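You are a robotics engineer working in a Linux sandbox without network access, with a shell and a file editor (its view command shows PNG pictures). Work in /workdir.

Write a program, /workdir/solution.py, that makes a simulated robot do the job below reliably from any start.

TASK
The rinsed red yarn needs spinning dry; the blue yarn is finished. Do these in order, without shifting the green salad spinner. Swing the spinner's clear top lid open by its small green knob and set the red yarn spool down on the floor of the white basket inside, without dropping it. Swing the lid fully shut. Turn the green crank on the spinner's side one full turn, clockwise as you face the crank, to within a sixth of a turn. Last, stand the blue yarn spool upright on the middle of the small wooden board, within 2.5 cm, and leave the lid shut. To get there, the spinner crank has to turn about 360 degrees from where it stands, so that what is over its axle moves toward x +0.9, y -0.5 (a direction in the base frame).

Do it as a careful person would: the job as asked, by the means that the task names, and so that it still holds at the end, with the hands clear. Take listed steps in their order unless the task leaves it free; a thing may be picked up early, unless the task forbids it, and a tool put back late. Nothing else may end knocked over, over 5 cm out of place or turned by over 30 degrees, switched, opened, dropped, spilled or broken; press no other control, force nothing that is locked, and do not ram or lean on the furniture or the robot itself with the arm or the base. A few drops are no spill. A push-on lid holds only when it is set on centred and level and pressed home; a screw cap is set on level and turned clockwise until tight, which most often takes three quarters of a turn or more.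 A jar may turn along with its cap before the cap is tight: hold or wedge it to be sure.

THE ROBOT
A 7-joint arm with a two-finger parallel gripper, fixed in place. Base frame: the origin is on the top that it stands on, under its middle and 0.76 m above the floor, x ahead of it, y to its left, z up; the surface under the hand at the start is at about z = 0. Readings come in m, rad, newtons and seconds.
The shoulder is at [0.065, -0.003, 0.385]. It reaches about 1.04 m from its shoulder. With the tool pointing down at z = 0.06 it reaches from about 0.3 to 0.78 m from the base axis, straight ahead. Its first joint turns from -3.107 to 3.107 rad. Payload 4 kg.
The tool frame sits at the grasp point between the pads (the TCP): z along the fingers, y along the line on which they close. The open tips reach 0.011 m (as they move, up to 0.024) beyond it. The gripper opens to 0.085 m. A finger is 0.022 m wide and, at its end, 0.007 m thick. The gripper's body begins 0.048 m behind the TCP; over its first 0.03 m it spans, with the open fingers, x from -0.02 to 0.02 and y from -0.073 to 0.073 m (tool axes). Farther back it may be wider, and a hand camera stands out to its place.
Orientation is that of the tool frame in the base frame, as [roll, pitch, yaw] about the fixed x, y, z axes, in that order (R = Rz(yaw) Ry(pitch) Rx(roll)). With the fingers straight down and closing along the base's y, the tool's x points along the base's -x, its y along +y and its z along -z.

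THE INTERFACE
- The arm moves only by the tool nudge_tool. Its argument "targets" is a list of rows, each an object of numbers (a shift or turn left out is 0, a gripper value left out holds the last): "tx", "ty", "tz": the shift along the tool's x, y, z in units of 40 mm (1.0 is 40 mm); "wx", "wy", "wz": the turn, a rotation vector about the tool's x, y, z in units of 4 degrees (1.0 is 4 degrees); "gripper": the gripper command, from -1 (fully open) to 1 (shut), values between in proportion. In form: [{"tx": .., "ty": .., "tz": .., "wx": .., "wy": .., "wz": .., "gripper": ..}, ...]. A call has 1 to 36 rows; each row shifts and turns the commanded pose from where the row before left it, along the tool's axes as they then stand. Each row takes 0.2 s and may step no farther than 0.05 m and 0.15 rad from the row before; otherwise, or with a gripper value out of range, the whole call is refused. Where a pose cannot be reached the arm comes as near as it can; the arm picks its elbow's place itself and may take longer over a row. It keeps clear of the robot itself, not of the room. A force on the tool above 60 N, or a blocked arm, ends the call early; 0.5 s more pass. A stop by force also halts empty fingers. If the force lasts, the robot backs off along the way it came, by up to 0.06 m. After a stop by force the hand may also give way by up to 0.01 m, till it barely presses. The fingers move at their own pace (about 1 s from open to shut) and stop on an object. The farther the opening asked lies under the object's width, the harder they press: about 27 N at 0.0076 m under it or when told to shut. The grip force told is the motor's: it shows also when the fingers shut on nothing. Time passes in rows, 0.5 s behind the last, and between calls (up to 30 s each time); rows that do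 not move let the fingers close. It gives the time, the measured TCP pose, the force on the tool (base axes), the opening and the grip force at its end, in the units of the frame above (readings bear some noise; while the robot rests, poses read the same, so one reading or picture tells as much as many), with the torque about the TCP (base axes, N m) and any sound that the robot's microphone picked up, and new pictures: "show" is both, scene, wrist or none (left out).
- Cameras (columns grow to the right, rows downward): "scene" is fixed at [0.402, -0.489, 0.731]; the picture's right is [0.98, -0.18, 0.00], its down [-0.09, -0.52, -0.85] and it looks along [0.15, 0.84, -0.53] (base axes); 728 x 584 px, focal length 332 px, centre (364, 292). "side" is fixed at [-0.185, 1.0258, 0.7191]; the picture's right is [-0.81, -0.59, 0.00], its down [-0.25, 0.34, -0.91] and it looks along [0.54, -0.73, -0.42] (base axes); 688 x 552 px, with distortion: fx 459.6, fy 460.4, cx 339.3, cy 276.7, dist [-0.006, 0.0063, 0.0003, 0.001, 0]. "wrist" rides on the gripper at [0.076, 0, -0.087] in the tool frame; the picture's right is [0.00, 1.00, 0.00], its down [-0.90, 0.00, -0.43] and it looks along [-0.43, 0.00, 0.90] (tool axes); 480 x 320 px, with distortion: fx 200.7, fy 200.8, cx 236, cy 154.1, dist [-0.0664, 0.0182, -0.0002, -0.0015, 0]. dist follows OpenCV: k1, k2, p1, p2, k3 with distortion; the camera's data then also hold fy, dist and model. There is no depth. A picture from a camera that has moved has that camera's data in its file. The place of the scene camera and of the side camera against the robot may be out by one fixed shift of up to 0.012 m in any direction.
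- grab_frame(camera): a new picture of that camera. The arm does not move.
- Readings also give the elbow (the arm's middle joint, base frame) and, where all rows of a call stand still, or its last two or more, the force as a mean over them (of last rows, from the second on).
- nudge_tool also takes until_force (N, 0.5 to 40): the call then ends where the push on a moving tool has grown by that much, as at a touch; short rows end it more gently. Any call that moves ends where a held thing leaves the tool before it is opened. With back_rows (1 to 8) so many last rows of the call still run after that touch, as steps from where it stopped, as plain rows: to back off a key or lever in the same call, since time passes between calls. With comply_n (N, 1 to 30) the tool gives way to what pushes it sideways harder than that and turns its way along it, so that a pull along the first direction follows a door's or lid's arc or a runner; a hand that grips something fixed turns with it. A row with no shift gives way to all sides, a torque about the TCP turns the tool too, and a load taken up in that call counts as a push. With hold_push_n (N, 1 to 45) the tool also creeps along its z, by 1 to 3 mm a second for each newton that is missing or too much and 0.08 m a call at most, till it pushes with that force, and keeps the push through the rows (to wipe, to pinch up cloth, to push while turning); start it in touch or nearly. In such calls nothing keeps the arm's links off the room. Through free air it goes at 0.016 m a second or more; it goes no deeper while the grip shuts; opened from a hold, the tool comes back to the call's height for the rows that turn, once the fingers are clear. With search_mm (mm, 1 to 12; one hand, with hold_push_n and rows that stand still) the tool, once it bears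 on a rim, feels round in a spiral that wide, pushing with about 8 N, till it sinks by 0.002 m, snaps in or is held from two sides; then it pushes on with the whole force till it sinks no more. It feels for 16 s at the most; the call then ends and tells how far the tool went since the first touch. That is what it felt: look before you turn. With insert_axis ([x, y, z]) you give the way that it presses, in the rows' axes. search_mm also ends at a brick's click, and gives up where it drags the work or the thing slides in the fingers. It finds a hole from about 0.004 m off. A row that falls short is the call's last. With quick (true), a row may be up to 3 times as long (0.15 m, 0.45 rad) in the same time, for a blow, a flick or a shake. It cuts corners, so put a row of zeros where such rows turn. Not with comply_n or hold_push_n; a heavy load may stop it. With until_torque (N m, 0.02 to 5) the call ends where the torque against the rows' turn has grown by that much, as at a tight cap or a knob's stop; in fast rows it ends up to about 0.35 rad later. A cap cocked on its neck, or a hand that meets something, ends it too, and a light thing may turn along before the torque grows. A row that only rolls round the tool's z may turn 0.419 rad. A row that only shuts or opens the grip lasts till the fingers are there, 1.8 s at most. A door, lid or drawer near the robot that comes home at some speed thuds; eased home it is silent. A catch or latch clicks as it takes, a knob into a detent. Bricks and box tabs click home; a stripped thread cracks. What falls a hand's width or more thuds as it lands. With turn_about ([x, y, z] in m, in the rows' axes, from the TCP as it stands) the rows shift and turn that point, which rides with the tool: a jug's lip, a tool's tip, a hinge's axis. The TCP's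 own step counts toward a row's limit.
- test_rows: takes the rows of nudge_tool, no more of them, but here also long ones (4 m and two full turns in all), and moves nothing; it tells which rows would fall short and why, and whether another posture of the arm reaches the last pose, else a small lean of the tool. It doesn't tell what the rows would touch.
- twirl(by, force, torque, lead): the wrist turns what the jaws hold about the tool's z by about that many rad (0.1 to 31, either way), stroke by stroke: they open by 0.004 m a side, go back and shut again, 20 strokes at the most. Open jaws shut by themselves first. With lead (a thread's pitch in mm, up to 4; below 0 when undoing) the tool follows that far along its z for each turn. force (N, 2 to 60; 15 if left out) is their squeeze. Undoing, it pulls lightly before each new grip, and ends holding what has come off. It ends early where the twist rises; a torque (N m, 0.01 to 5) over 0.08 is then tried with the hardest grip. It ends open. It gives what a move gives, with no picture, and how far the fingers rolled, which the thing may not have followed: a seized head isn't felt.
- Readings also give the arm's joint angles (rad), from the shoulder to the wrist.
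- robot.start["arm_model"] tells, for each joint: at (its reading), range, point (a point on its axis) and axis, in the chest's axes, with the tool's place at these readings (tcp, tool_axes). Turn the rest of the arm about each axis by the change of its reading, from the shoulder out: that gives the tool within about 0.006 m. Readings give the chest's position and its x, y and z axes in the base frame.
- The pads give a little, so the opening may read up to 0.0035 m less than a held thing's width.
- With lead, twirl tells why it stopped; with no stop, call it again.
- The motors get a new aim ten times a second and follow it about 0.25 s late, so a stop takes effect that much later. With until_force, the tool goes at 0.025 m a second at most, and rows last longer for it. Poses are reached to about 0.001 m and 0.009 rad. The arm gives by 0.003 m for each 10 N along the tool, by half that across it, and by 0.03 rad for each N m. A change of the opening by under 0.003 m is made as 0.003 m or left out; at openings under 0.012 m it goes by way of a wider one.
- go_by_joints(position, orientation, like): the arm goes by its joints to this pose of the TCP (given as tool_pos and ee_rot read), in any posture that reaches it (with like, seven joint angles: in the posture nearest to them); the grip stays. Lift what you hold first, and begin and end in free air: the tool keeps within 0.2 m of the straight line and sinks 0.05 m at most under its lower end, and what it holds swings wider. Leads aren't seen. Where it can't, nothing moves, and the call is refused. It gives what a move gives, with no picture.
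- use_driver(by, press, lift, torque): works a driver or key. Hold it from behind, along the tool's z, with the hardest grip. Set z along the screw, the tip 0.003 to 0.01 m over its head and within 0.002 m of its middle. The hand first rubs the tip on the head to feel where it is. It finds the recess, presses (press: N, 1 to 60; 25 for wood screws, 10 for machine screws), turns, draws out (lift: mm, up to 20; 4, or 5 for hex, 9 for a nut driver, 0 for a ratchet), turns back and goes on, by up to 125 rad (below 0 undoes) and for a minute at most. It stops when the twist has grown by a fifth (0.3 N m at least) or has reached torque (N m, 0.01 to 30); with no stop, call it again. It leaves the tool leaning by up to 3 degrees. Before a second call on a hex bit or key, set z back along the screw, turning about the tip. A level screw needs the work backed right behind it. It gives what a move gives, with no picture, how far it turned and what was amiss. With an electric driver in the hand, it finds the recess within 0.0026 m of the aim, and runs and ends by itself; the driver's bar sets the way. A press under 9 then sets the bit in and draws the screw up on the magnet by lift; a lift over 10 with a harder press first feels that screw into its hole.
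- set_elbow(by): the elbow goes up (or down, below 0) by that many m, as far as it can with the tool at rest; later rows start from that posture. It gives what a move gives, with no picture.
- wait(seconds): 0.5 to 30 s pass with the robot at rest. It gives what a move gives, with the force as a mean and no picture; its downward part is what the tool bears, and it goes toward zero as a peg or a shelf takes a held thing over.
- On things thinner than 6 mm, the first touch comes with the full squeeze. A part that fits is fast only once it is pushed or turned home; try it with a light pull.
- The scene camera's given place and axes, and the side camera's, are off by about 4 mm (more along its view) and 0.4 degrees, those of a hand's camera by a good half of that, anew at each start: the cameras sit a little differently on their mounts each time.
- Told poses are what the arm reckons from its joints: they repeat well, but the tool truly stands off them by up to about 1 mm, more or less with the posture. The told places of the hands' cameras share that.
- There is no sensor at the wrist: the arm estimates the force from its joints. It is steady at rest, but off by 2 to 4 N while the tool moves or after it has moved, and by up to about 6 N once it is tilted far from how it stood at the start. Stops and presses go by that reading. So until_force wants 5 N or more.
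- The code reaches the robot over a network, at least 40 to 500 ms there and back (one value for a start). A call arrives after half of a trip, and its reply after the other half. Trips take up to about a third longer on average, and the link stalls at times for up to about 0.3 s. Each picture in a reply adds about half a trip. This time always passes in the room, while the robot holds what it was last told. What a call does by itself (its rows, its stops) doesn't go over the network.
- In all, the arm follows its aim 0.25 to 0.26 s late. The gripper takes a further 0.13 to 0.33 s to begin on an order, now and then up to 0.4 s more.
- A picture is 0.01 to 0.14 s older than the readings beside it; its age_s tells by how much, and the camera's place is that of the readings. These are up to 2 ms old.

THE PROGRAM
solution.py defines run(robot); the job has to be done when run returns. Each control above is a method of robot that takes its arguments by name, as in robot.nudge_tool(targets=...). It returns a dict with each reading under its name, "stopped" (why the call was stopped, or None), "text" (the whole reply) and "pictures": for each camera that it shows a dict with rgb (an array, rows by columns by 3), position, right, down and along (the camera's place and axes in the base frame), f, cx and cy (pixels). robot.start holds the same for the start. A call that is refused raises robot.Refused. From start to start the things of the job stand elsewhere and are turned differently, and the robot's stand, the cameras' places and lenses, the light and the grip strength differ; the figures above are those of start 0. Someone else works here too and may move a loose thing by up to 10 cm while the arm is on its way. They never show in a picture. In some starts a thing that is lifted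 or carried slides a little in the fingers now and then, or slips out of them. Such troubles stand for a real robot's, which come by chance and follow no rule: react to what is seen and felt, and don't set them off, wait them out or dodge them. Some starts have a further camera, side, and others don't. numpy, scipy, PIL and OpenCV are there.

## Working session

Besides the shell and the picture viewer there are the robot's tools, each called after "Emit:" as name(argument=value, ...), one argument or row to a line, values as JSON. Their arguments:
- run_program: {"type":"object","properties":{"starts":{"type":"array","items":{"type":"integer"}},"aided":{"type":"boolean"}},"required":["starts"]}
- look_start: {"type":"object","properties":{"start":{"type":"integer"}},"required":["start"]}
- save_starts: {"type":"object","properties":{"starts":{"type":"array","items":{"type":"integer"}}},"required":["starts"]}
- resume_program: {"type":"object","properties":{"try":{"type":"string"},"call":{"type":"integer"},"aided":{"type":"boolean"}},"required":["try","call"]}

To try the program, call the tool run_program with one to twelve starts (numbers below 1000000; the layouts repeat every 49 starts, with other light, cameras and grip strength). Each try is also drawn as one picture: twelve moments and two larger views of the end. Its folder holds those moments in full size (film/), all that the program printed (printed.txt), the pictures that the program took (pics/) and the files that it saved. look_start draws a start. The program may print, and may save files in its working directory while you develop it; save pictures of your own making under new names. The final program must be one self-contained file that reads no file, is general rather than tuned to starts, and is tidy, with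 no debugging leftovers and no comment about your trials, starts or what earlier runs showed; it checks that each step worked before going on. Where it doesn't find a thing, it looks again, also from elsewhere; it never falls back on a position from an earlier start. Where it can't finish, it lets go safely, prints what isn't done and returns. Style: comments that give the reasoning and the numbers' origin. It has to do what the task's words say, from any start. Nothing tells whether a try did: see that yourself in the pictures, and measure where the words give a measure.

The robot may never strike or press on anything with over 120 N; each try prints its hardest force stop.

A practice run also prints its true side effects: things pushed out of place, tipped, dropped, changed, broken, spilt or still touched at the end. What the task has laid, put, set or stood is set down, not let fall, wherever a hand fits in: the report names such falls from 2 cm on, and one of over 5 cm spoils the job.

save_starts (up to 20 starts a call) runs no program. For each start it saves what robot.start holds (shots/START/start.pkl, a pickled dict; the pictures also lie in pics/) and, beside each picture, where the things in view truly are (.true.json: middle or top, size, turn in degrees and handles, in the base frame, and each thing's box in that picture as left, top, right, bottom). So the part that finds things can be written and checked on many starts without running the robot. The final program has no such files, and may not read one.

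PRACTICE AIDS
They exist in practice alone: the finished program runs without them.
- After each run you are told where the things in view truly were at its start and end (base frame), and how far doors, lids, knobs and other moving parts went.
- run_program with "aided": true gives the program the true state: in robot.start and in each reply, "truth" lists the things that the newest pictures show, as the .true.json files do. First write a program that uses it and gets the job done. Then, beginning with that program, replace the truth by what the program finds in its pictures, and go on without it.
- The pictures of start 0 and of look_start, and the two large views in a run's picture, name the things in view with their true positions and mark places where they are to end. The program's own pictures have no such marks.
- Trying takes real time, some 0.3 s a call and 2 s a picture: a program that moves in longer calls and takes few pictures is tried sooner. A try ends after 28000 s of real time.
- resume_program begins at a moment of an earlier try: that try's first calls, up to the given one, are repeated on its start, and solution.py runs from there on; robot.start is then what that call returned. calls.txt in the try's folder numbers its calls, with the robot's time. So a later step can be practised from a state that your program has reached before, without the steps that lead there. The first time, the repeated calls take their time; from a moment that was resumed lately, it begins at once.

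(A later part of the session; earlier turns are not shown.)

```bash
cd /workdir && cat src/p2_plan.py src/p3_ways.py
```

```text
# ------------------------------------------------------------------- model of the arm and table

def finger_tip(opening):
    """How far the tips reach past the TCP: they swing on links 0.0575 long as they close."""
    return 0.011 + np.sqrt(0.0575 ** 2 - (0.037 - (FULL_OPENING - opening) / 2) ** 2) - 0.044


def hand_spheres(opening):
    """Spheres (x, y, z, radius) in the tool frame that cover the hand, as the pictures show it."""
    face, tip = opening / 2, finger_tip(opening)
    inner, outer = np.array([face + 0.007, tip - 0.044]), np.array([face + 0.026, tip - 0.051])
    root, knuckle = np.array([0.013, -0.078]), np.array([0.060, -0.080])
    links = (inner, outer, (inner + root) / 2, (outer + knuckle) / 2, knuckle)
    finger = np.array([(x, face + 0.0065, tip - back, 0.0065) for back in (0.006, 0.018, 0.031)
                       for x in (-0.005, 0.005)]
                      + [(x, y, z, 0.009) for y, z in links for x in (-0.011, 0.011)])
    body = ([(0, y, -0.068, 0.020) for y in (-0.01, 0.01)]                      # palm
            + [(0, y, -0.090, 0.021) for y in (-0.025, 0.025)]
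            + [(x, 0, -0.115, 0.015) for x in (-0.025, 0.025)]
            + [(0, 0, z, 0.043) for z in (-0.14, -0.175, -0.21)]                # wrist
            + [(-0.046, 0, z, 0.019) for z in (-0.096, -0.118)]                 # box on the back
            + [(0.085, 0, -0.104, 0.025), (0.052, 0, -0.122, 0.012)]            # camera, stalk
            + [(0.070, y, -0.163, 0.023) for y in (-0.028, 0, 0.028)])          # sensor housing
    return np.vstack([finger, finger * [1, -1, 1, 1], body])


class Arm:
    """The arm's kinematics, and how its controller shares a motion among the seven joints."""

    # The limits lie inside the real ones, and keep off the stretched elbow and the straight wrist,
    # where joints race.
    LOW = np.array([-2.6, -1.2, -2.4, 0.17, -2.85, 0.15, -2.92])
    HIGH = np.array([2.6, 2.1, 2.4, 2.48, 2.85, 2.0, 2.92])
    # At each bending joint the two links lie side by side.  Spheres that cover them, as the
    # pictures show: the joint, mm on along the arm, mm aside along the joint's axis, the radius.
    LINKS = np.array([
        (1, -1, 35, 55), (1, 0, -35, 55), (1, 50, -38, 48), (1, 100, -25, 48), (1, 155, -8, 50),
        (1, 210, 0, 50), (3, -155, -8, 50), (3, -100, -25, 48), (3, -50, -38, 48), (3, -1, -35, 55),
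        (3, 0, 35, 55), (3, 55, 38, 44), (3, 105, 25, 42), (3, 155, 8, 42), (3, 205, 0, 42),
        (5, -55, -12, 42), (5, -1, -20, 45), (5, 0, 20, 45), (5, 55, 12, 42)])
    LEVER = np.array([0.7, 0.7, 0.3, 0.5, 0.25, 0.35, 0.12])       # m that the hand goes per rad

    def __init__(self, start):
        model = start["arm_model"]
        self.at, self.tool = np.array(model["at"]), tool_pose(start)
        self.points = np.array(model["point"]) + start["chest position"]
        self.axes = np.array(model["axis"]) / norm(model["axis"])[:, None]
        crosses = [cross_matrix(axis) for axis in self.axes]
        self.twists = shift(self.points) @ crosses @ shift(-self.points)
        self.shoulder = np.array([*self.points[0, :2], self.points[1, 2]])
        self.lengths = norm(np.diff([*self.points[1::2], origin(self.tool)], axis=0))
        joint, (along, aside, self.radii) = self.LINKS[:, 0], self.LINKS[:, 1:].T / 1000
        self.link = joint - (along < 0)
        # The rolling joints' axes lie along the links, and point back to the base.
        self.centres = (self.points[joint] + aside[:, None] * self.axes[joint]
                        - along[:, None] * self.axes[np.where(along < 0, joint - 1, joint + 1)])

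    def moves(self, q):
        """How each link has moved from where it was at the start."""
        angle, twists = (q - self.at)[..., None, None], self.twists
        moves = np.eye(4) + np.sin(angle) * twists + (1 - np.cos(angle)) * (twists @ twists)
        for joint in range(1, 7):
            moves[..., joint, :, :] = moves[..., joint - 1, :, :] @ moves[..., joint, :, :]
        return moves

    def pose(self, q):
        return self.moves(q)[..., 6, :, :] @ self.tool

    def spheres(self, q, opening):
        """Spheres (x, y, z, radius) that cover the links and the hand."""
        moves, hand = self.moves(q), hand_spheres(opening)
        links = place(moves[..., self.link, :, :], self.centres[:, None])[..., 0, :]
        points = np.concatenate([links, place(moves[..., 6, :, :] @ self.tool, hand[:, :3])], -2)
        radii = np.r_[self.radii, hand[:, 3]]
        return np.concatenate([points, radii[:, None] + 0 * points[..., :1]], -1)

    def from_mount(self, points):
        """Distances from the robot's fixed parts, placed from the shoulder as the pictures show."""
        p = points - self.shoulder
        return {"plate": from_box(p, (-0.15, 0.06), (-0.135, 0.215), (-0.307, -0.285)),
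                "mast": from_cylinder(p - [-0.11, 0.165, 0], 0.028, -0.3, 0.8),
                "column": from_cylinder(p, 0.07, -0.4, 0.07)}

    def step(self, q, goal):
        """Like the controller, goes towards the goal by the least motion of the joints."""
        moves = self.moves(q)
        tool = moves[..., 6, :, :] @ self.tool
        axes = (moves[..., :3, :3] @ self.axes[..., None])[..., 0]
        arms = origin(tool)[..., None, :] - place(moves, self.points[:, None])[..., 0, :]
        rates = np.concatenate([np.cross(axes, arms), axes], -1)
        askew = np.cross(tool[..., :3, :3], goal[..., :3, :3], axis=-2).sum(-1) / 2
        miss = np.concatenate([origin(goal) - origin(tool), askew], -1)
        damped = np.swapaxes(rates, -1, -2) @ rates + 1e-5 * np.eye(6)
        return q + np.clip((rates @ np.linalg.solve(damped, miss[..., None]))[..., 0], -0.6, 0.6)

    def follow(self, q, poses):
        """The postures through which rows along these poses (... x steps x 4 x 4) lead."""
        way = []
        for goal in np.moveaxis(poses, -3, 0):
            q = self.step(self.step(q, goal), goal)
            # Out of reach, the elbow's angle goes on below zero, so that the search can find back.
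            way.append(q - np.eye(7)[3] * self.overreach(goal)[..., None])
        return np.stack(way, -2)

    def wrist(self, pose):
        return origin(pose) - self.lengths[2] * pose[..., :3, 2] - self.shoulder

    def overreach(self, pose):
        return (norm(self.wrist(pose)) > self.lengths[:2].sum()) * 4 * norm(self.wrist(pose))

    def posture(self, pose, q3):
        """Joint angles for tool poses, with the elbow swung aside by joint 3.

        The closed form leaves out the links' small sideways offsets; follow makes up for them.
        """
        (upper, fore, _), wrist = self.lengths, self.wrist(pose)
        stretch = (norm(wrist) ** 2 - upper ** 2 - fore ** 2) / (2 * upper * fore)
        q4 = np.arccos(np.clip(stretch, -1, np.cos(self.LOW[3])))
        out, radius = fore * np.sin(q4), norm(wrist[..., :2])
        aside = np.arcsin(np.clip(out * np.sin(q3) / radius, -1, 1))
        q1 = np.arctan2(wrist[..., 1], wrist[..., 0]) + aside
        q2 = (np.arctan2(radius * np.cos(aside), wrist[..., 2])
              - np.arctan2(out * np.cos(q3), upper + fore * np.cos(q4)))
        rest = turn(Y, -q4) @ turn(Z, q3) @ turn(Y, -q2) @ turn(Z, -q1) @ pose
        q5 = -np.arctan2(rest[..., 1, 2], rest[..., 0, 2])
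        q6 = np.arccos(np.clip(rest[..., 2, 2], -1, 1))
        q7 = np.arctan2(rest[..., 2, 1], rest[..., 2, 0])
        q = np.stack([q1, q2, q3 + 0 * q1, q4, q5, q6, q7], -1)
        return self.follow(q, pose[..., None, :, :])[..., 0, :]


BLOCKED = 100.0


def tightness(room):
    """Sums what it costs to have this much room: under 1 each while there is any, else BLOCKED."""
    return np.where(room > 0, np.exp(-abs(room)), BLOCKED * (1 - room)).sum(-1)


class World:
    """What is known to stand on the table, and what it costs the arm to come near it."""

    def __init__(self, arm):
        self.arm = arm
        self.things = {}            # poses of "spinner", "red spool", "blue spool" and "board"
        self.lid = self.crank = 0.0
        self.held = None            # the pose in the hand of a spool that is being carried

    @property
    def spinner(self):
        return self.things["spinner"]

    @property
    def table(self):
        return origin(self.spinner)[2]

    def layout(self):
        """Points that mark where the things are, the lid included."""
        marks = {name: origin(pose) for name, pose in self.things.items()}
        return {**marks, "lid": origin(self.spinner @ knob_pose(self.lid))}

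    def differs(self, layout):
        """Whether anything has moved by more than the pictures' noise could explain."""
        return any(norm(point - layout.get(name, np.inf)) > 0.015
                   for name, point in self.layout().items())

    def resting(self, name, x, y, yaw, lying):
        """Poses of a thing at rest at these places; a spool may be in the basket or on a board."""
        points = np.stack([x, y, self.table + 0 * x], -1)
        if "spool" in name:
            on_board = self.distances(points + 0.005 * Z, self.lid, self.crank).get("board", 1) < 0
            in_basket = norm(points - origin(self.spinner)) < BASKET_RADIUS
            points[..., 2] += (np.where(in_basket, BASKET_FLOOR, BOARD_TOP * on_board)
                               + np.where(lying, SPOOL_RADIUS, SPOOL_HALF))
        return shift(points) @ turn(Z, yaw) @ turn(Y, lying * 90 * DEG)

    def settled(self, name, pose):
        """The pose at rest that is nearest to the given one."""
        lying = abs(pose[2:3, 2]) < 0.7
        heading = pose[:, 2 if lying[0] else 0]
        return self.resting(name, *pose[:2, 3:], np.arctan2(heading[1], heading[0]), lying)[0]

    def distances(self, points, lid, crank):
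        """Signed distances of points (N x M x 3) from each thing and each part of the spinner."""
        found = {}
        for name, pose in self.things.items():
            p = local(pose, points)
            if name == "board":
                found[name] = from_box(p, *((-h, h) for h in BOARD_HALF), (0, BOARD_TOP))
            elif name != "spinner":
                found[name] = from_cylinder(p, SPOOL_RADIUS, -SPOOL_HALF, SPOOL_HALF)
            else:
                on_lid, on_handle = local(swing(HINGE, lid), p), local(handle_pose(crank), p)
                found.update(
                    table=p[..., 2],
                    bowl=np.maximum(from_cylinder(p, WALL_RADIUS, 0, RIM_HEIGHT),
                                    -from_cylinder(p, BASKET_RADIUS, BASKET_FLOOR, 1)),
                    mat=from_box(p, (-0.135, 0.135), (-0.135, 0.135), (0, 0.012)),
                    hinge=from_box(p, (-0.03, 0.03), (0.12, 0.141), (0.2, LID_TOP)),
                    gear=from_box(p, (0.11, 0.141), (-0.025, 0.025), (0.072, 0.114)),
                    lid=from_cylinder(on_lid, WALL_RADIUS, RIM_HEIGHT, LID_TOP),
                    knob=from_cylinder(on_lid - KNOB_END, KNOB_RADIUS, -KNOB_LENGTH, 0),
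                    crank=from_box(on_handle, (-0.077, 0.01), (-0.012, 0.012), (-0.077, -0.063)),
                    handle=from_cylinder(on_handle, HANDLE_RADIUS, -HANDLE_LENGTH, 0))
        return found

    def gaps(self, q, lid, crank, held, opening=FULL_OPENING, skip=None):
        """The room that each thing leaves to the links, and to the hand with what it holds."""
        spheres = self.arm.spheres(q, opening)
        if held is not None:
            rims = np.vstack([ring(SPOOL_RADIUS - 0.006, z, 8) for z in (-0.039, 0, 0.039)])
            rims = np.insert(place(self.arm.pose(q) @ held, rims), 3, 0.007, -1)
            spheres = np.concatenate([spheres, rims], 1)
        points, radii, links = spheres[..., :3], spheres[0, :, 3], len(Arm.LINKS)
        found = {**self.distances(points, lid, crank), **self.arm.from_mount(points)}
        found.pop(skip, None)
        found["column"][:, :links] = 1          # the links grow out of it
        room = np.stack(list(found.values()), 1) - radii
        return room[..., :links].min(-1), room[..., links:].min(-1)

    def cost(self, q, berth=0.007, lid=None, crank=None, held=None, **state):
        """Cost of postures (ways x steps x 7); it rises within berth of things and near limits."""
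        cost = tightness(np.minimum(q - self.arm.LOW, self.arm.HIGH - q) / 0.1)
        # Only ways within the limits are worth the test for collisions; the others rank behind.
        good = np.broadcast_to((cost < BLOCKED).all(-1, keepdims=True), cost.shape)
        if good.any():
            lid = np.broadcast_to(self.lid if lid is None else lid, cost.shape)[good]
            crank = np.broadcast_to(self.crank if crank is None else crank, cost.shape)[good]
            if held is not None:
                held = np.broadcast_to(held, cost.shape + (4, 4))[good]
            links, hand = self.gaps(q[good], lid, crank, held, **state)
            # The real elbow may be 0.02 from the model's, so the links keep farther off.
            cost[good] += tightness(hand / berth) + 3 * tightness(links / (berth + 0.007))
        return np.where(good, cost, cost + 5 * BLOCKED)

    def way_cost(self, q, *legs):
        """Cost of ways from the postures q along legs, each given as (poses, state of things)."""
        total = 0
        for poses, state in legs:
            way = self.arm.follow(q, poses)
            cost, q = self.cost(way, **state), way[:, -1]
            flips = (abs(np.diff(way, axis=1)) > 0.9).any((1, 2))
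            total += (cost.max(1) + cost.mean(1)) / 2 + BLOCKED * (flips | (cost.max(1) > BLOCKED))
        return total

    def route(self, start, goal, opening):
        """Postures from one to another, with straight legs between that give things a wide berth.

        They are picked among random ones.  Only the legs that lie on the shortest way so far are
        tested, until that way consists of tested legs alone.
        """
        def cost(q):
            return self.cost(q[:, None], 0.03, held=self.held, opening=opening)

        # The arm may have come to rest in touch with something, and has to be let out of that.
        limit, lever = BLOCKED + cost(start[None]).max(), self.arm.LEVER
        for count in (100, 300, 600):
            along = np.clip(RANDOM.uniform(-0.5, 1.5, (count, 1)), 0, 1)
            nodes = RANDOM.normal(start + along * (goal - start),
                                  RANDOM.uniform(0.02, 0.25, (count, 1)) / lever.clip(0.4))
            nodes = np.vstack([start, goal, nodes[cost(nodes)[:, 0].argsort()[:count // 3]]])
            lengths, nearness = norm((nodes[:, None] - nodes) * lever), cost(nodes).clip(0, 3)
            weights, tested = (lengths + 0.05) * (1 + nearness + nearness.T), set()
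            while True:
                total, before = dijkstra(weights, indices=1, return_predecessors=True)
                if np.isinf(total[0]):
                    break
                path = [0]
                while path[-1] != 1:
                    path.append(before[path[-1]])
                untested = set(zip(path, path[1:])) - tested
                if not untested:
                    return nodes[path]
                for i, j in untested:
                    leg = cost(np.linspace(nodes[i], nodes[j], 3 + int(lengths[i, j] / 0.015)))
                    factor = 1 + 3 * leg.mean() if leg.max() < limit else np.inf
                    weights[i, j] = weights[j, i] = (lengths[i, j] + 0.05) * factor
                    tested.update([(i, j), (j, i)])
        raise NoRoom("there is no free way for the arm")
# ------------------------------------------------------------------------------ ways of the hand

# The lid falls back from under 82 degrees and has its stop at 95.
LID_OPEN, LID_STAYS = 92 * DEG, 84 * DEG
# How far back the fingers begin and end their way to knob or handle, and to a spool.
PART_BACK, SPOOL_BACK = 0.04, 0.10
ANY_ANGLE, ELBOW_SWING = (-np.pi, np.pi), (-1.5, 1.5)

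# What the hand swings things by.  The fingers pass over it with 12 or 7 mm to spare on each side.
Lever = namedtuple("Lever", "name moves pose width passing")
KNOB = Lever("knob", "lid", knob_pose, 2 * KNOB_RADIUS, 0.050)
HANDLE = Lever("handle", "crank", handle_pose, 2 * HANDLE_RADIUS, 0.036)

# A plan begins in the posture q.  way() gives the tool's poses from there on as things stand when
# it is called, so that they follow the latest pictures.  outcome is the angle to which a lever is
# swung, or the pose in the hand of a spool that is picked up.
Plan = namedtuple("Plan", "q way outcome")


class Stand:
    """Where a spool is to stand: a point, the leeway about it, and how high the way in starts."""

    def __init__(self, point, leeway, lift):
        self.point, self.leeway, self.lift = point, leeway, lift

    def pose(self, held, roll, dx, dy):
        middle = self.point + SPOOL_HALF * Z + self.leeway * np.stack([dx, dy, 0 * dx], -1)
        return shift(middle) @ turn(Z, roll) @ np.linalg.inv(held)


def grasp(roll, tilt, height, depth):
    """The tool on a cylinder along z: rolled about it and tilted about the closing line.

    The point at height on the cylinder's axis lies between the pads, depth past the TCP.
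    """
    return slide(Z, height) @ turn(Z, roll) @ DOWN @ turn(Y, tilt) @ slide(Z, -depth)


def back(pose, length):
    return pose @ slide(Z, -np.asarray(length))


def above(pose, height):
    return slide(Z, height) @ pose


def best(cost, what, *bounds):
    """The cheapest free way; where a search finds only a tight one or none, it tries harder."""
    found = []
    for count, enough in ((1500, 4), (7500, 8), (40000, BLOCKED)):
        found.append(search(cost, *zip(*bounds), count))
        choice, total = min(found, key=lambda result: result[1])
        if total < enough:
            return choice
    raise NoRoom(f"the arm has no room to {what}")


class Planner:
    """Chooses grips and viewpoints for an arm that is now in a given posture."""

    def __init__(self, world, now):
        self.world, self.arm, self.now = world, world.arm, now

    def begin(self, poses, q3):
        """Postures for a column of poses, and the cost of going there and of the elbow's swing."""
        q = self.arm.posture(poses, q3)[:, 0]
        return q, 0.3 * norm((q - self.now) * self.arm.LEVER) + 0.3 * q3[:, 0] ** 2

    def plan(self, way, q3, outcome=None):
        return Plan(self.arm.posture(way()[0], q3), way, outcome)

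    def stroke(self, lever, holds, goal):
        """Tool poses and angles that swing a lever to the goal, held at evenly spaced holds."""
        now = getattr(self.world, lever.moves)
        angles = now + (goal - now) * np.linspace(0, 1, holds.shape[-3])
        return self.world.spinner @ lever.pose(angles) @ holds, angles

    def stroke_cost(self, lever, holds, goal, q3):
        """Cost of reaching a lever, swinging it, and withdrawing from it."""
        (poses, angles), steps = self.stroke(lever, holds, goal), np.linspace(0, PART_BACK, 3)
        q, cost = self.begin(back(poses[:, :1], PART_BACK), q3)
        passing = {"opening": lever.passing, "skip": lever.name}
        return cost + self.world.way_cost(
            q, (back(poses[:, :1], steps[::-1]), passing),
            (poses, {"opening": lever.width, "skip": lever.name, lever.moves: angles}),
            (back(poses[:, -1:], steps), {**passing, lever.moves: angles[:, -1:]}))

    def stroke_plan(self, lever, holds, goal, q3):
        def way():
            poses, _ = self.stroke(lever, holds, goal)
            return [back(poses[0], PART_BACK), *poses]

        return self.plan(way, q3, goal)

    def lid(self, opening_it):
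        """Plans to swing the lid open or shut by its knob.

        The arm cannot always follow the lid through a quarter turn, so the knob may pivot between
        the pads; that loads the spinner and is kept small.
        """
        def holds(roll, first, last, height, count):
            # With the knob 0.013 past the TCP, the pads' corners stay off the lid at any tilt.
            return grasp(roll, first + (last - first) * np.linspace(0, 1, count), height, 0.013)

        def cost(q3, goal, roll, first, last, height):
            liking = (abs(last - first) + 0.2 * (first ** 2 + last ** 2)
                      + ((height + 0.006) / 0.003) ** 2 + ((goals[1] - goal) / 0.05) ** 2)
            way = holds(roll, first, last, height, 8)
            return liking[:, 0] + self.stroke_cost(KNOB, way, goal, q3)

        goals = (LID_STAYS + 2 * DEG, LID_OPEN) if opening_it else (0, 0)
        q3, goal, *hold = best(cost, "swing the lid", ELBOW_SWING, goals, ANY_ANGLE, (-1.8, 1.8),
                               (-1.8, 1.8), (-0.006, 0))
        return self.stroke_plan(KNOB, holds(*hold, 30), goal, q3)

    def steadying(self, home, end):
        """The small motion of the spinner (as from between) that the next stroke should allow.

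        It takes back what the spinner has crept from its home.  Only where the robot's own plate
        is in the way of the handle does the spinner yield, as little as will do, until it is past.
        """
        handle = np.vstack([ring(HANDLE_RADIUS, z, 8) for z in np.linspace(-HANDLE_LENGTH, 0, 6)])
        path = place(handle_pose(np.linspace(self.world.crank, end, 40)), handle).reshape(-1, 3)

        def moved(x, y, yaw):
            return home @ slide(X, x) @ slide(Y, y) @ turn(Z, yaw)

        def lack(pose):
            return np.maximum(0, 0.004 - self.arm.from_mount(place(pose, path))["plate"].min(-1))

        def cost(x, y, yaw):
            return norm(np.hstack([x, y, 0.06 * yaw])) + 10 * lack(moved(x, y, yaw)[:, 0])

        bounds = np.array([0.025, 0.025, 0.2])
        aim = moved(*search(cost, -bounds, bounds, 600)[0]) if lack(home) else home
        motion = between(self.world.spinner, aim)
        # Under 0.003 at the handle is the pictures' noise; over 0.012 is too much for one stroke.
        travel = norm(origin(twist(motion) @ shift(HANDLE_END)) - HANDLE_END)
        return motion * (travel > 0.003) * 0.012 / max(travel, 0.012)

    def crank(self, home, end):
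        """Plans one stroke of the crank towards the end angle.

        The handle does not spin on its pin, so the hand turns with it and then takes a new grip.
        """
        def holds(goal, roll, tilt, height, count):
            along = np.linspace(0, 1, count)
            handle = handle_pose(now + (goal - now) * along)
            return (np.linalg.inv(handle) @ twist(along[:, None] * motion) @ handle
                    @ grasp(roll, tilt, height, 0.015))

        def cost(q3, goal, roll, tilt, height):
            liking = 3 * (farthest - goal) + 0.4 * ((height + 0.02) / 0.015) ** 2
            way = holds(goal, roll, tilt, height, 5)
            return liking[:, 0] + self.stroke_cost(HANDLE, way, goal, q3)

        # Strokes of up to 60 degrees let the pictures catch an error before it drags the spinner.
        now, motion = self.world.crank, self.steadying(home, end)
        nearest, farthest = np.minimum(end, now + np.array([4, 60]) * DEG)
        q3, goal, *hold = best(cost, "turn the crank", ELBOW_SWING, (nearest, farthest), ANY_ANGLE,
                               (-2.4, 2.4), (-0.03, 0))
        return self.stroke_plan(HANDLE, holds(goal, *hold, 16), goal, q3)

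    def put_cost(self, name, stand, held, q3, *put):
        pose = stand.pose(held, *put)
        q, cost = self.begin(above(pose, stand.lift), q3)
        holding = {"opening": 2 * SPOOL_RADIUS, "held": held, "skip": name}
        return cost + 0.4 * (put[1] ** 2 + put[2] ** 2)[:, 0] + self.world.way_cost(
            q, (above(pose, np.linspace(stand.lift, 0.015, 5)), holding),
            (back(pose, np.linspace(0, SPOOL_BACK, 4)), {"skip": name}))

    def pick(self, name, stand):
        """Plans to take a spool, in a hold in which it can also be set upright on its stand."""
        def hold(flip, roll, tilt, height):
            # Either end of a spool that lies on its side may become its top.
            spool = self.world.things[name] @ turn(X, np.pi * (flip > 0)) @ turn(Z, roll)
            tool = grasp(0, tilt, height, 0.003)
            return spool @ tool, np.linalg.inv(tool)

        def cost(q3, flip, roll, tilt, height, *put):
            pose, held = hold(flip, roll, tilt, height)
            q, total = self.begin(back(pose, SPOOL_BACK), q3)
            total += self.world.way_cost(
                q, (back(pose, np.linspace(SPOOL_BACK, 0, 4)), {"skip": name}),
                (above(pose, np.array([0.04, 0.08])), {"skip": name}))
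            liking = 1.2 * tilt ** 2 + ((height - 0.025) / 0.012) ** 2
            return total + liking[:, 0] + self.put_cost(name, stand, held, *put)

        lying = abs(self.world.things[name][2, 2]) < 0.5
        q3, *choice = best(cost, f"carry the {name}", ELBOW_SWING, (-1, lying), ANY_ANGLE,
                           (-1.3, 1.3), (0.012, 0.032), ELBOW_SWING, ANY_ANGLE, (-1, 1), (-1, 1))
        return self.plan(lambda: back(hold(*choice[:4])[0], [SPOOL_BACK, 0]), q3,
                         hold(*choice[:4])[1])

    def put(self, name, stand):
        """Plans to set the carried spool down; stand() tells where the stand is at the time."""
        world, lift = self.world, stand().lift
        q3, *choice = best(lambda *put: self.put_cost(name, stand(), world.held, *put),
                           f"set the {name} down", ELBOW_SWING, ANY_ANGLE, (-1, 1), (-1, 1))
        return self.plan(lambda: above(stand().pose(world.held, *choice), [lift, 0]), q3)

    def look(self, mount, target, distance, best_slant, earlier):
        """A pose from which the wrist camera sees the target, unlike the earlier poses."""
        # The fingers fill the lower part of the picture, and a held spool its middle too.
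        held = self.world.held
        above_centre = (12 if held is None else 25) * DEG

        def tool(azimuth, slant, roll, reach):
            camera = (shift(target) @ turn(Z, azimuth) @ turn(Y, slant) @ turn(Z, roll) @ DOWN
                      @ slide(Z, -reach) @ turn(X, -above_centre))
            return camera @ np.linalg.inv(mount)

        def cost(q3, azimuth, slant, roll, reach):
            pose = tool(azimuth, slant, roll, reach)
            q, total = self.begin(pose, q3)
            camera = (pose @ mount)[:, 0]
            sight = target + np.linspace(0.1, 1, 12)[:, None] * (origin(camera) - target)[:, None]
            bowl = self.world.distances(sight, self.world.lid, self.world.crank)["bowl"].min(1)
            liking = ((reach - distance) / 0.08) ** 2 + ((slant - best_slant) / 0.3) ** 2
            for other in earlier:
                # Another place gives depth, and another lean shows how the camera sits.
                apart = norm(origin(camera) - origin(other @ mount)) / distance
                lean = norm(pose[:, 0, 2, :3] - other[2, :3])
                total += 4 * np.exp(-apart ** 2 / 0.8) + 2 * np.exp(-lean ** 2 / 0.5)
            return (total + (liking + self.world.cost(q[:, None], 0.03, held=held))[:, 0]
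                    + 3 * np.exp(-np.maximum(bowl, -0.02) / 0.02))

        q3, *choice = best(cost, "look", ELBOW_SWING, ANY_ANGLE, (0, 1.2), ANY_ANGLE,
                           (distance - 0.05, distance + 0.25))
        return tool(*choice), self.arm.posture(tool(*choice), q3)
```

```bash
cd /workdir && cat src/p4_hand.py dev/spy.py dev/crop.py dev/t_loose.py dev/t_cal.py dev/lib.py dev/sum.py; ls runs | tail -30
```

```text
# ---------------------------------------------------------------------------- moving the robot

class Hand:
    """The robot's controls in terms of tool poses."""

    ROW_UNITS = np.array([0.04] * 3 + [4 * DEG] * 3)
    ROW_KEYS = ("tx", "ty", "tz", "wx", "wy", "wz")

    def __init__(self, robot):
        self.robot = robot
        self.take(robot.start)

    def take(self, reply):
        self.reply, self.opening = reply, reply["opening"]
        self.pose, self.q = tool_pose(reply), np.array(reply["joint angles"])

    def arrived(self, goal):
        return not self.reply["stopped"] and near(self.pose, goal, 0.012, 0.08)

    def follow(self, poses, step, start=None, **options):
        """Goes through the poses in rows of at most step m; tells whether it got to their end.

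        Rows count from the robot's last aim.  In free air that is the measured pose; where a grip
        may have bent the arm, it has to be given as start.
        """
        way = [self.pose if start is None else start]
        for pose in poses:
            six = between(way[-1], pose)
            count = max(norm(six[:3]) / step, norm(six[3:]) / min(7 * step, 0.14))
            way.extend(line(way[-1], pose, 2 + int(count))[1:])
        rows = between(np.array(way[:-1]), np.array(way[1:])) / self.ROW_UNITS
        rows = [dict(zip(self.ROW_KEYS, row)) for row in rows.tolist()]
        for first in range(0, len(rows), 36):
            self.take(self.robot.nudge_tool(targets=rows[first:first + 36], **options))
            if not self.arrived(way[min(first + 36, len(rows))]):
                return False
        return True

    def grip(self, opening):
        if abs(opening - self.opening) > 0.002:
            command = float(np.clip(1 - 2 * opening / FULL_OPENING, -1, 1))
            self.take(self.robot.nudge_tool(targets=[{"gripper": command}]))

    def holds(self, width, slack=0.0035):
        """The pads give by up to 0.0035; on nothing the fingers go on to the opening asked."""
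        return width - slack < self.opening < width + 0.003

    def go(self, arm, postures, goal):
        """Goes straight in joint space through the postures, to end at the goal pose.

        Unlike rows, this decides where the elbow goes.  In pieces of 0.6 rad the tool strays
        too little from a straight line for the robot to take another way.
        """
        way = np.vstack([np.linspace(a, b, 2 + int(abs(b - a)[:6].max() / 0.6))[1:]
                         for a, b in zip(postures, postures[1:])])
        for q, pose in zip(way, [*arm.pose(way[:-1]), goal]):
            angles = Rotation.from_matrix(pose[:3, :3]).as_euler("xyz")
            try:
                self.take(self.robot.go_by_joints(position=origin(pose).tolist(),
                                                  orientation=angles.tolist(), like=q.tolist()))
            except self.robot.Refused:
                # Rows along the same way get through where the robot's own planning gives up.
                self.follow([*arm.pose(np.linspace(self.q, q, 10)[1:-1]), pose], 0.02)
            if not self.arrived(pose):
                return False
        return True

    def pictures(self, *cameras):
        return {name: self.robot.grab_frame(camera=name)["pictures"][name] for name in cameras}


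import pickle, time
np.set_printoptions(precision=4,suppress=True,linewidth=200)
LOG=[None]
def log(*a): print(*a,file=LOG[0],flush=True)
class Spy:
    def __init__(s,robot):
        s.r=robot; s.start=robot.start; s.Refused=robot.Refused; s.n=0; s.arm=Arm(robot.start); s.shots=[]; s.tag='start'; LOG[0]=open('log.txt','w')
        s.note(robot.start,'start',{})
    def note(s,d,name,k):
        if 'tool_pos' not in d: d={**s.last,**d,'text':''}
        s.last={a:b for a,b in d.items() if a!='pictures'}
        q=np.array(d['joint angles']); want=None
        if 'like' in k: want=np.array(k['like'])
        if 'targets' in k and len(k['targets'])>1 and not d['stopped']:
            T=s.T; P=[]
            for r in k['targets']: T=T@twist(np.array([r.get(a,0) for a in Hand.ROW_KEYS])*Hand.ROW_UNITS); P.append(T)
            want=s.arm.follow(s.q,np.array(P))[-1]
        el=lambda q:place(s.arm.moves(q)[2],s.arm.points[3:4])[0]
        e=0 if want is None else norm(el(want)-el(q)); s.q=q; s.T=tool_pose(d)
        extra=[l for l in d['text'].split('\n') if l and l.split(':')[0] not in ('t','tool_pos','ee_rot','ft_force','wrist_torque','opening','finger_force','joint angles','elbow','chest position','chest axes','mean force') and not l.startswith('joints allow')]
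        fr=sys._getframe(); st=[]
        while fr:
            if type(fr.f_locals.get('self')).__name__=='Job': st.append(fr.f_code.co_name)
            fr=fr.f_back
        s.tag='/'.join(x for x in st[::-1] if '<' not in x)
        if name!='grab_frame': log(s.n,s.tag,name[:5],len(k.get('targets',[])),'t',d['t'],d['tool_pos'],'F',d['ft_force'],'op',d['opening'],d['finger_force'],'q',d['joint angles'],'elb %.3f'%e,d['stopped'] or '',extra or '')
        if d.get('pictures'): s.shots.append((s.n,s.tag,{**d,'pictures':{c:{a:b for a,b in p.items() if a!='rgb'} for c,p in d['pictures'].items()}}))
    def __getattr__(s,name):
        f=getattr(s.r,name)
        def call(**k):
            try: d=f(**k)
            except s.Refused as e: log('REFUSED',name,e); raise
            s.n+=1; s.note(d,name,k); return d
        return call
import sys
_fit=Eyes.fit
def fit(self,name,views,guess,spread,cameras=False):
    r=_fit(self,name,views,guess,spread,cameras); b=between(guess[0],r.pose)
    log('   fit',name,'OK' if confirmed(r) else 'NO',len(views),origin(r.pose),'yaw %.1f tilt %.0f'%(np.arctan2(r.pose[1,0],r.pose[0,0])/DEG,np.arccos(min(1,abs(r.pose[2,2])))/DEG),'d %.1f'%(1000*norm(b[:3])),
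        'lid %.1f crank %.1f'%(r.lid/DEG,r.crank/DEG) if name=='spinner' else '',' '.join('%s %d/%d'%(k[:2],r.met[k],r.due[k]) for k in r.met if k!='wall'),{k:(v*np.r_[[1000]*3,[1/DEG]*3]).round(1) for k,v in r.errors.items()} if cameras else '')
    return r
Eyes.fit=fit
_run=run
def run(robot):
    robot=Spy(robot); t0=time.process_time()
    try: _run(robot)
    finally:
        pickle.dump(robot.shots,open('shots.pkl','wb')); log('cpu',time.process_time()-t0)
from t_cal import *
run=sys.argv[1]; L=shots(run); P=np.array(eval(sys.argv[2])); w,e,r=mk(L[0][2],['scene','wrist','side']); rows=[]
for n in map(int,sys.argv[3:]):
    row=[]
    for m,t,rep in L:
        if n<m<=n+3:
            e.hand.take(rep); v=e.views(rep['pictures'])[0]; c=v.project(P[None])[0].astype(int); h=int(.1*v.picture['f']/local(v.pose,P[None])[0,2])
            def cut(im): return cv2.resize(np.pad(im,[(300,300),(300,300),(0,0)])[c[1]+300-h:c[1]+300+h,c[0]+300-h:c[0]+300+h],(240,240),interpolation=cv2.INTER_NEAREST)
            s=np.stack([v.strength['wood'],v.strength['red'],v.strength['blue']],-1)
            row+=[cut(v.picture['rgb']),cut((s*3).clip(0,255).astype(np.uint8))]
    rows.append(np.hstack(row))
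Image.fromarray(np.vstack(rows)).save('/tmp/crop.png')
import sys,re
import lib
if 'old' in sys.argv[1]: exec(open('/workdir/old/p6_v3.py').read(),lib.__dict__)
from t_cal import *
cams=['scene','wrist']+([] if 'two' in sys.argv[1] else ['side'])
for run in sys.argv[2:]:
    s=int(run.split('start')[1]); L=shots(run); _,true=world_of(s); w,e,r=mk(L[0][2],cams); G=groups(L,e,cams); tags=[t for n,t,rep in L[1:] if 'scene' in rep['pictures']]
    V=[]
    for g,t in zip(G,tags):
        if t=='survey' and len(V)<5*len(cams): V+=g; e.calibrate(V)
    out=['cal',(between(true.spinner,w.spinner)*U)[[0,1,2,5]].round(1)]
    log=open(f'/workdir/runs/{run}/log.txt').read()
    end={n:np.array(re.findall(r'fit %s OK \d+ \[(.*?)\]'%n,log)[-1].split(),float) for n in ('red spool','blue spool')}
    for n in ('board','red spool','blue spool'): w.things[n]=true.things[n]
    put={'red spool':0,'blue spool':0}
    for g,t in zip(G,tags):
        if hasattr(e,'corrected'): e.corrected(g)
        n='red spool' if t.startswith('load_red') else 'blue spool' if t.startswith('stand_blue') else None
        if n is None: continue
        m=n
        if 'put' in t:
            put[n]=1; w.things.pop(n,0)
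            if n=='red spool': continue
            m='board'
        elif put[n]: put[n]+=1; w.things[n]=shift(end[n]) if s!=16 or n[0]=='r' else shift([.886,.036,.056])
        if put[n]>3: continue
        ref=w.things[m].copy(); ref[2,3]+=0 if put[n] and m==n else w.table-true.table
        sg=e.fit(m,g,(shift([.003,-.003,0])@ref,92*DEG*(n[0]=='r'),0),Eyes.FLAT if m=='board' else Eyes.UPRIGHT)
        out.append('%s%s%s %.1f %s|'%('' if confirmed(sg) else 'NO ',m[:3],'+' if put[n]>1 else '',1000*norm(origin(sg.pose)-origin(ref)),'' if confirmed(sg) else fmt(sg)))
    print(run,*out,flush=True)
from t_find import *
import pickle
from PIL import Image
def shots(run):
    L=pickle.load(open(f'/workdir/runs/{run}/shots.pkl','rb')); F=sorted(glob.glob(f'/workdir/runs/{run}/pics/*.png'))
    for k in ('scene','side','wrist'):
        f=[x for x in F if x.endswith(k+'.png')]; p=[r['pictures'][k] for n,t,r in L if k in r['pictures']]
        for a,b in zip(f,p): b['rgb']=np.array(Image.open(a).convert('RGB')); b['file']=a
    return L
def groups(L,e,cams):
    G=[]
    for n,t,rep in L[1:]:
        (c,p),=rep['pictures'].items()
        if c=='scene': G.append([])
        if c in cams: e.hand.take(rep); G[-1]+=e.views(rep['pictures'])
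    return G
U=np.r_[[1000]*3,[1/DEG]*3]
if __name__=='__main__':
  for s in map(int,sys.argv[1:]):
    L=shots(f'014_start{s}'); _,true=world_of(s)
    for cams in (['scene','wrist','side'],['scene','wrist']):
        w,e,r=mk(L[0][2],cams); G=groups(L,e,cams); V=G[0]; e.calibrate(V); out=[(between(true.spinner,w.spinner)*U)[[0,1,2,5]].round(1)]
        for g in G[1:]:
            V=V+g; t0=time.time()
            t=e.fit('spinner',e.corrected(V),(w.spinner,0,w.crank),Eyes.UNKNOWN,list(e.errors)); ok=e.accept('spinner',t)
            out.append((between(true.spinner,t.pose)*U)[[0,1,2,5]].round(1))
        print(s,len(cams),'%.1fs'%(time.time()-t0),*out,fmt(t),(e.errors['wrist']*U).round(1),flush=True)
import sys,time,glob; sys.path.insert(0,'/workdir'); sys.path.insert(0,'/workdir/dev')
from common import load,proj
from fit0 import pose_truth
for f in sorted(glob.glob('/workdir/src/p*.py')): exec(compile(open(f).read(),f,'exec'))
np.set_printoptions(precision=3,suppress=True,linewidth=200)
def tool_of(d):
    T=shift(d['tool_pos']); T[:3,:3]=Rotation.from_euler('xyz',d['ee_rot']).as_matrix(); return T
def cam_of(c):
    T=shift(c['position']); T[:3,:3]=np.array([c['right'],c['down'],c['along']]).T; return T
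def world_of(s):
    d,th=load(s); w=World(Arm(d)); p=pose_truth(th); w.things['spinner']=shift(p[:3])@turn(Z,p[3])
    sp=[t for t in th if t['name']=='yarn spool']
    def redness(t):
        r=0
        for c in d['pictures'].values():
            u=proj(c,t['centre'])[0].astype(int)
            if 0<=u[0]<c['rgb'].shape[1] and 0<=u[1]<c['rgb'].shape[0]: px=c['rgb'][u[1],u[0]].astype(float); r+=px[0]-px[1]
        return r
    sp.sort(key=redness); w.things['blue spool']=shift(sp[0]['centre']); w.things['red spool']=shift(sp[1]['centre'])
    b=[t for t in th if t['name']=='breakfast board'][0]; w.things['board']=shift(np.r_[b['centre'][:2],w.table])@turn(Z,(b['yaw']+90)*DEG)
    return d,w
import sys,glob,re
for d in sorted(sum([glob.glob(f'/workdir/runs/{a}_*') for a in sys.argv[1:]],[])):
    L=open(d+'/log.txt').read().split('\n')
    sp=[l for l in L if l.startswith('   fit spinner OK')]
    cal=[l for l in sp if 'scene' in l]
    f=lambda l:re.search(r'\[.*?\] yaw \S+',l).group(0)
    F=max(max(abs(float(x)) for x in m.split(',')) for m in re.findall(r' F \[(.*?)\]','\n'.join(L)))
    print(d.split('/')[-1],f(cal[-1]),'->',f(sp[-1]),'NO:',{n:sum(l.startswith(f'   fit {n} NO') for l in L) for n in ('spinner','board','red spool','blue spool')},'maxF',F,'refused',sum('REFUSED' in l for l in L),'elb',max(re.findall(r'elb (\S+)','\n'.join(L))),'lookouts',sum('lookouts' in l for l in L),L[-2][:8])
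014_start4
014_start6
014_start7
014_start9
015_start32
016_start1
016_start10
016_start2
016_start23
016_start31
016_start32
016_start6
017_start11
017_start16
017_start27
017_start32
017_start6
017_start9
018_start122521
018_start160
018_start19619
018_start2712
018_start343022
018_start357
018_start54459
018_start61
018_start6388
018_start735024
018_start931016
018_start995
```

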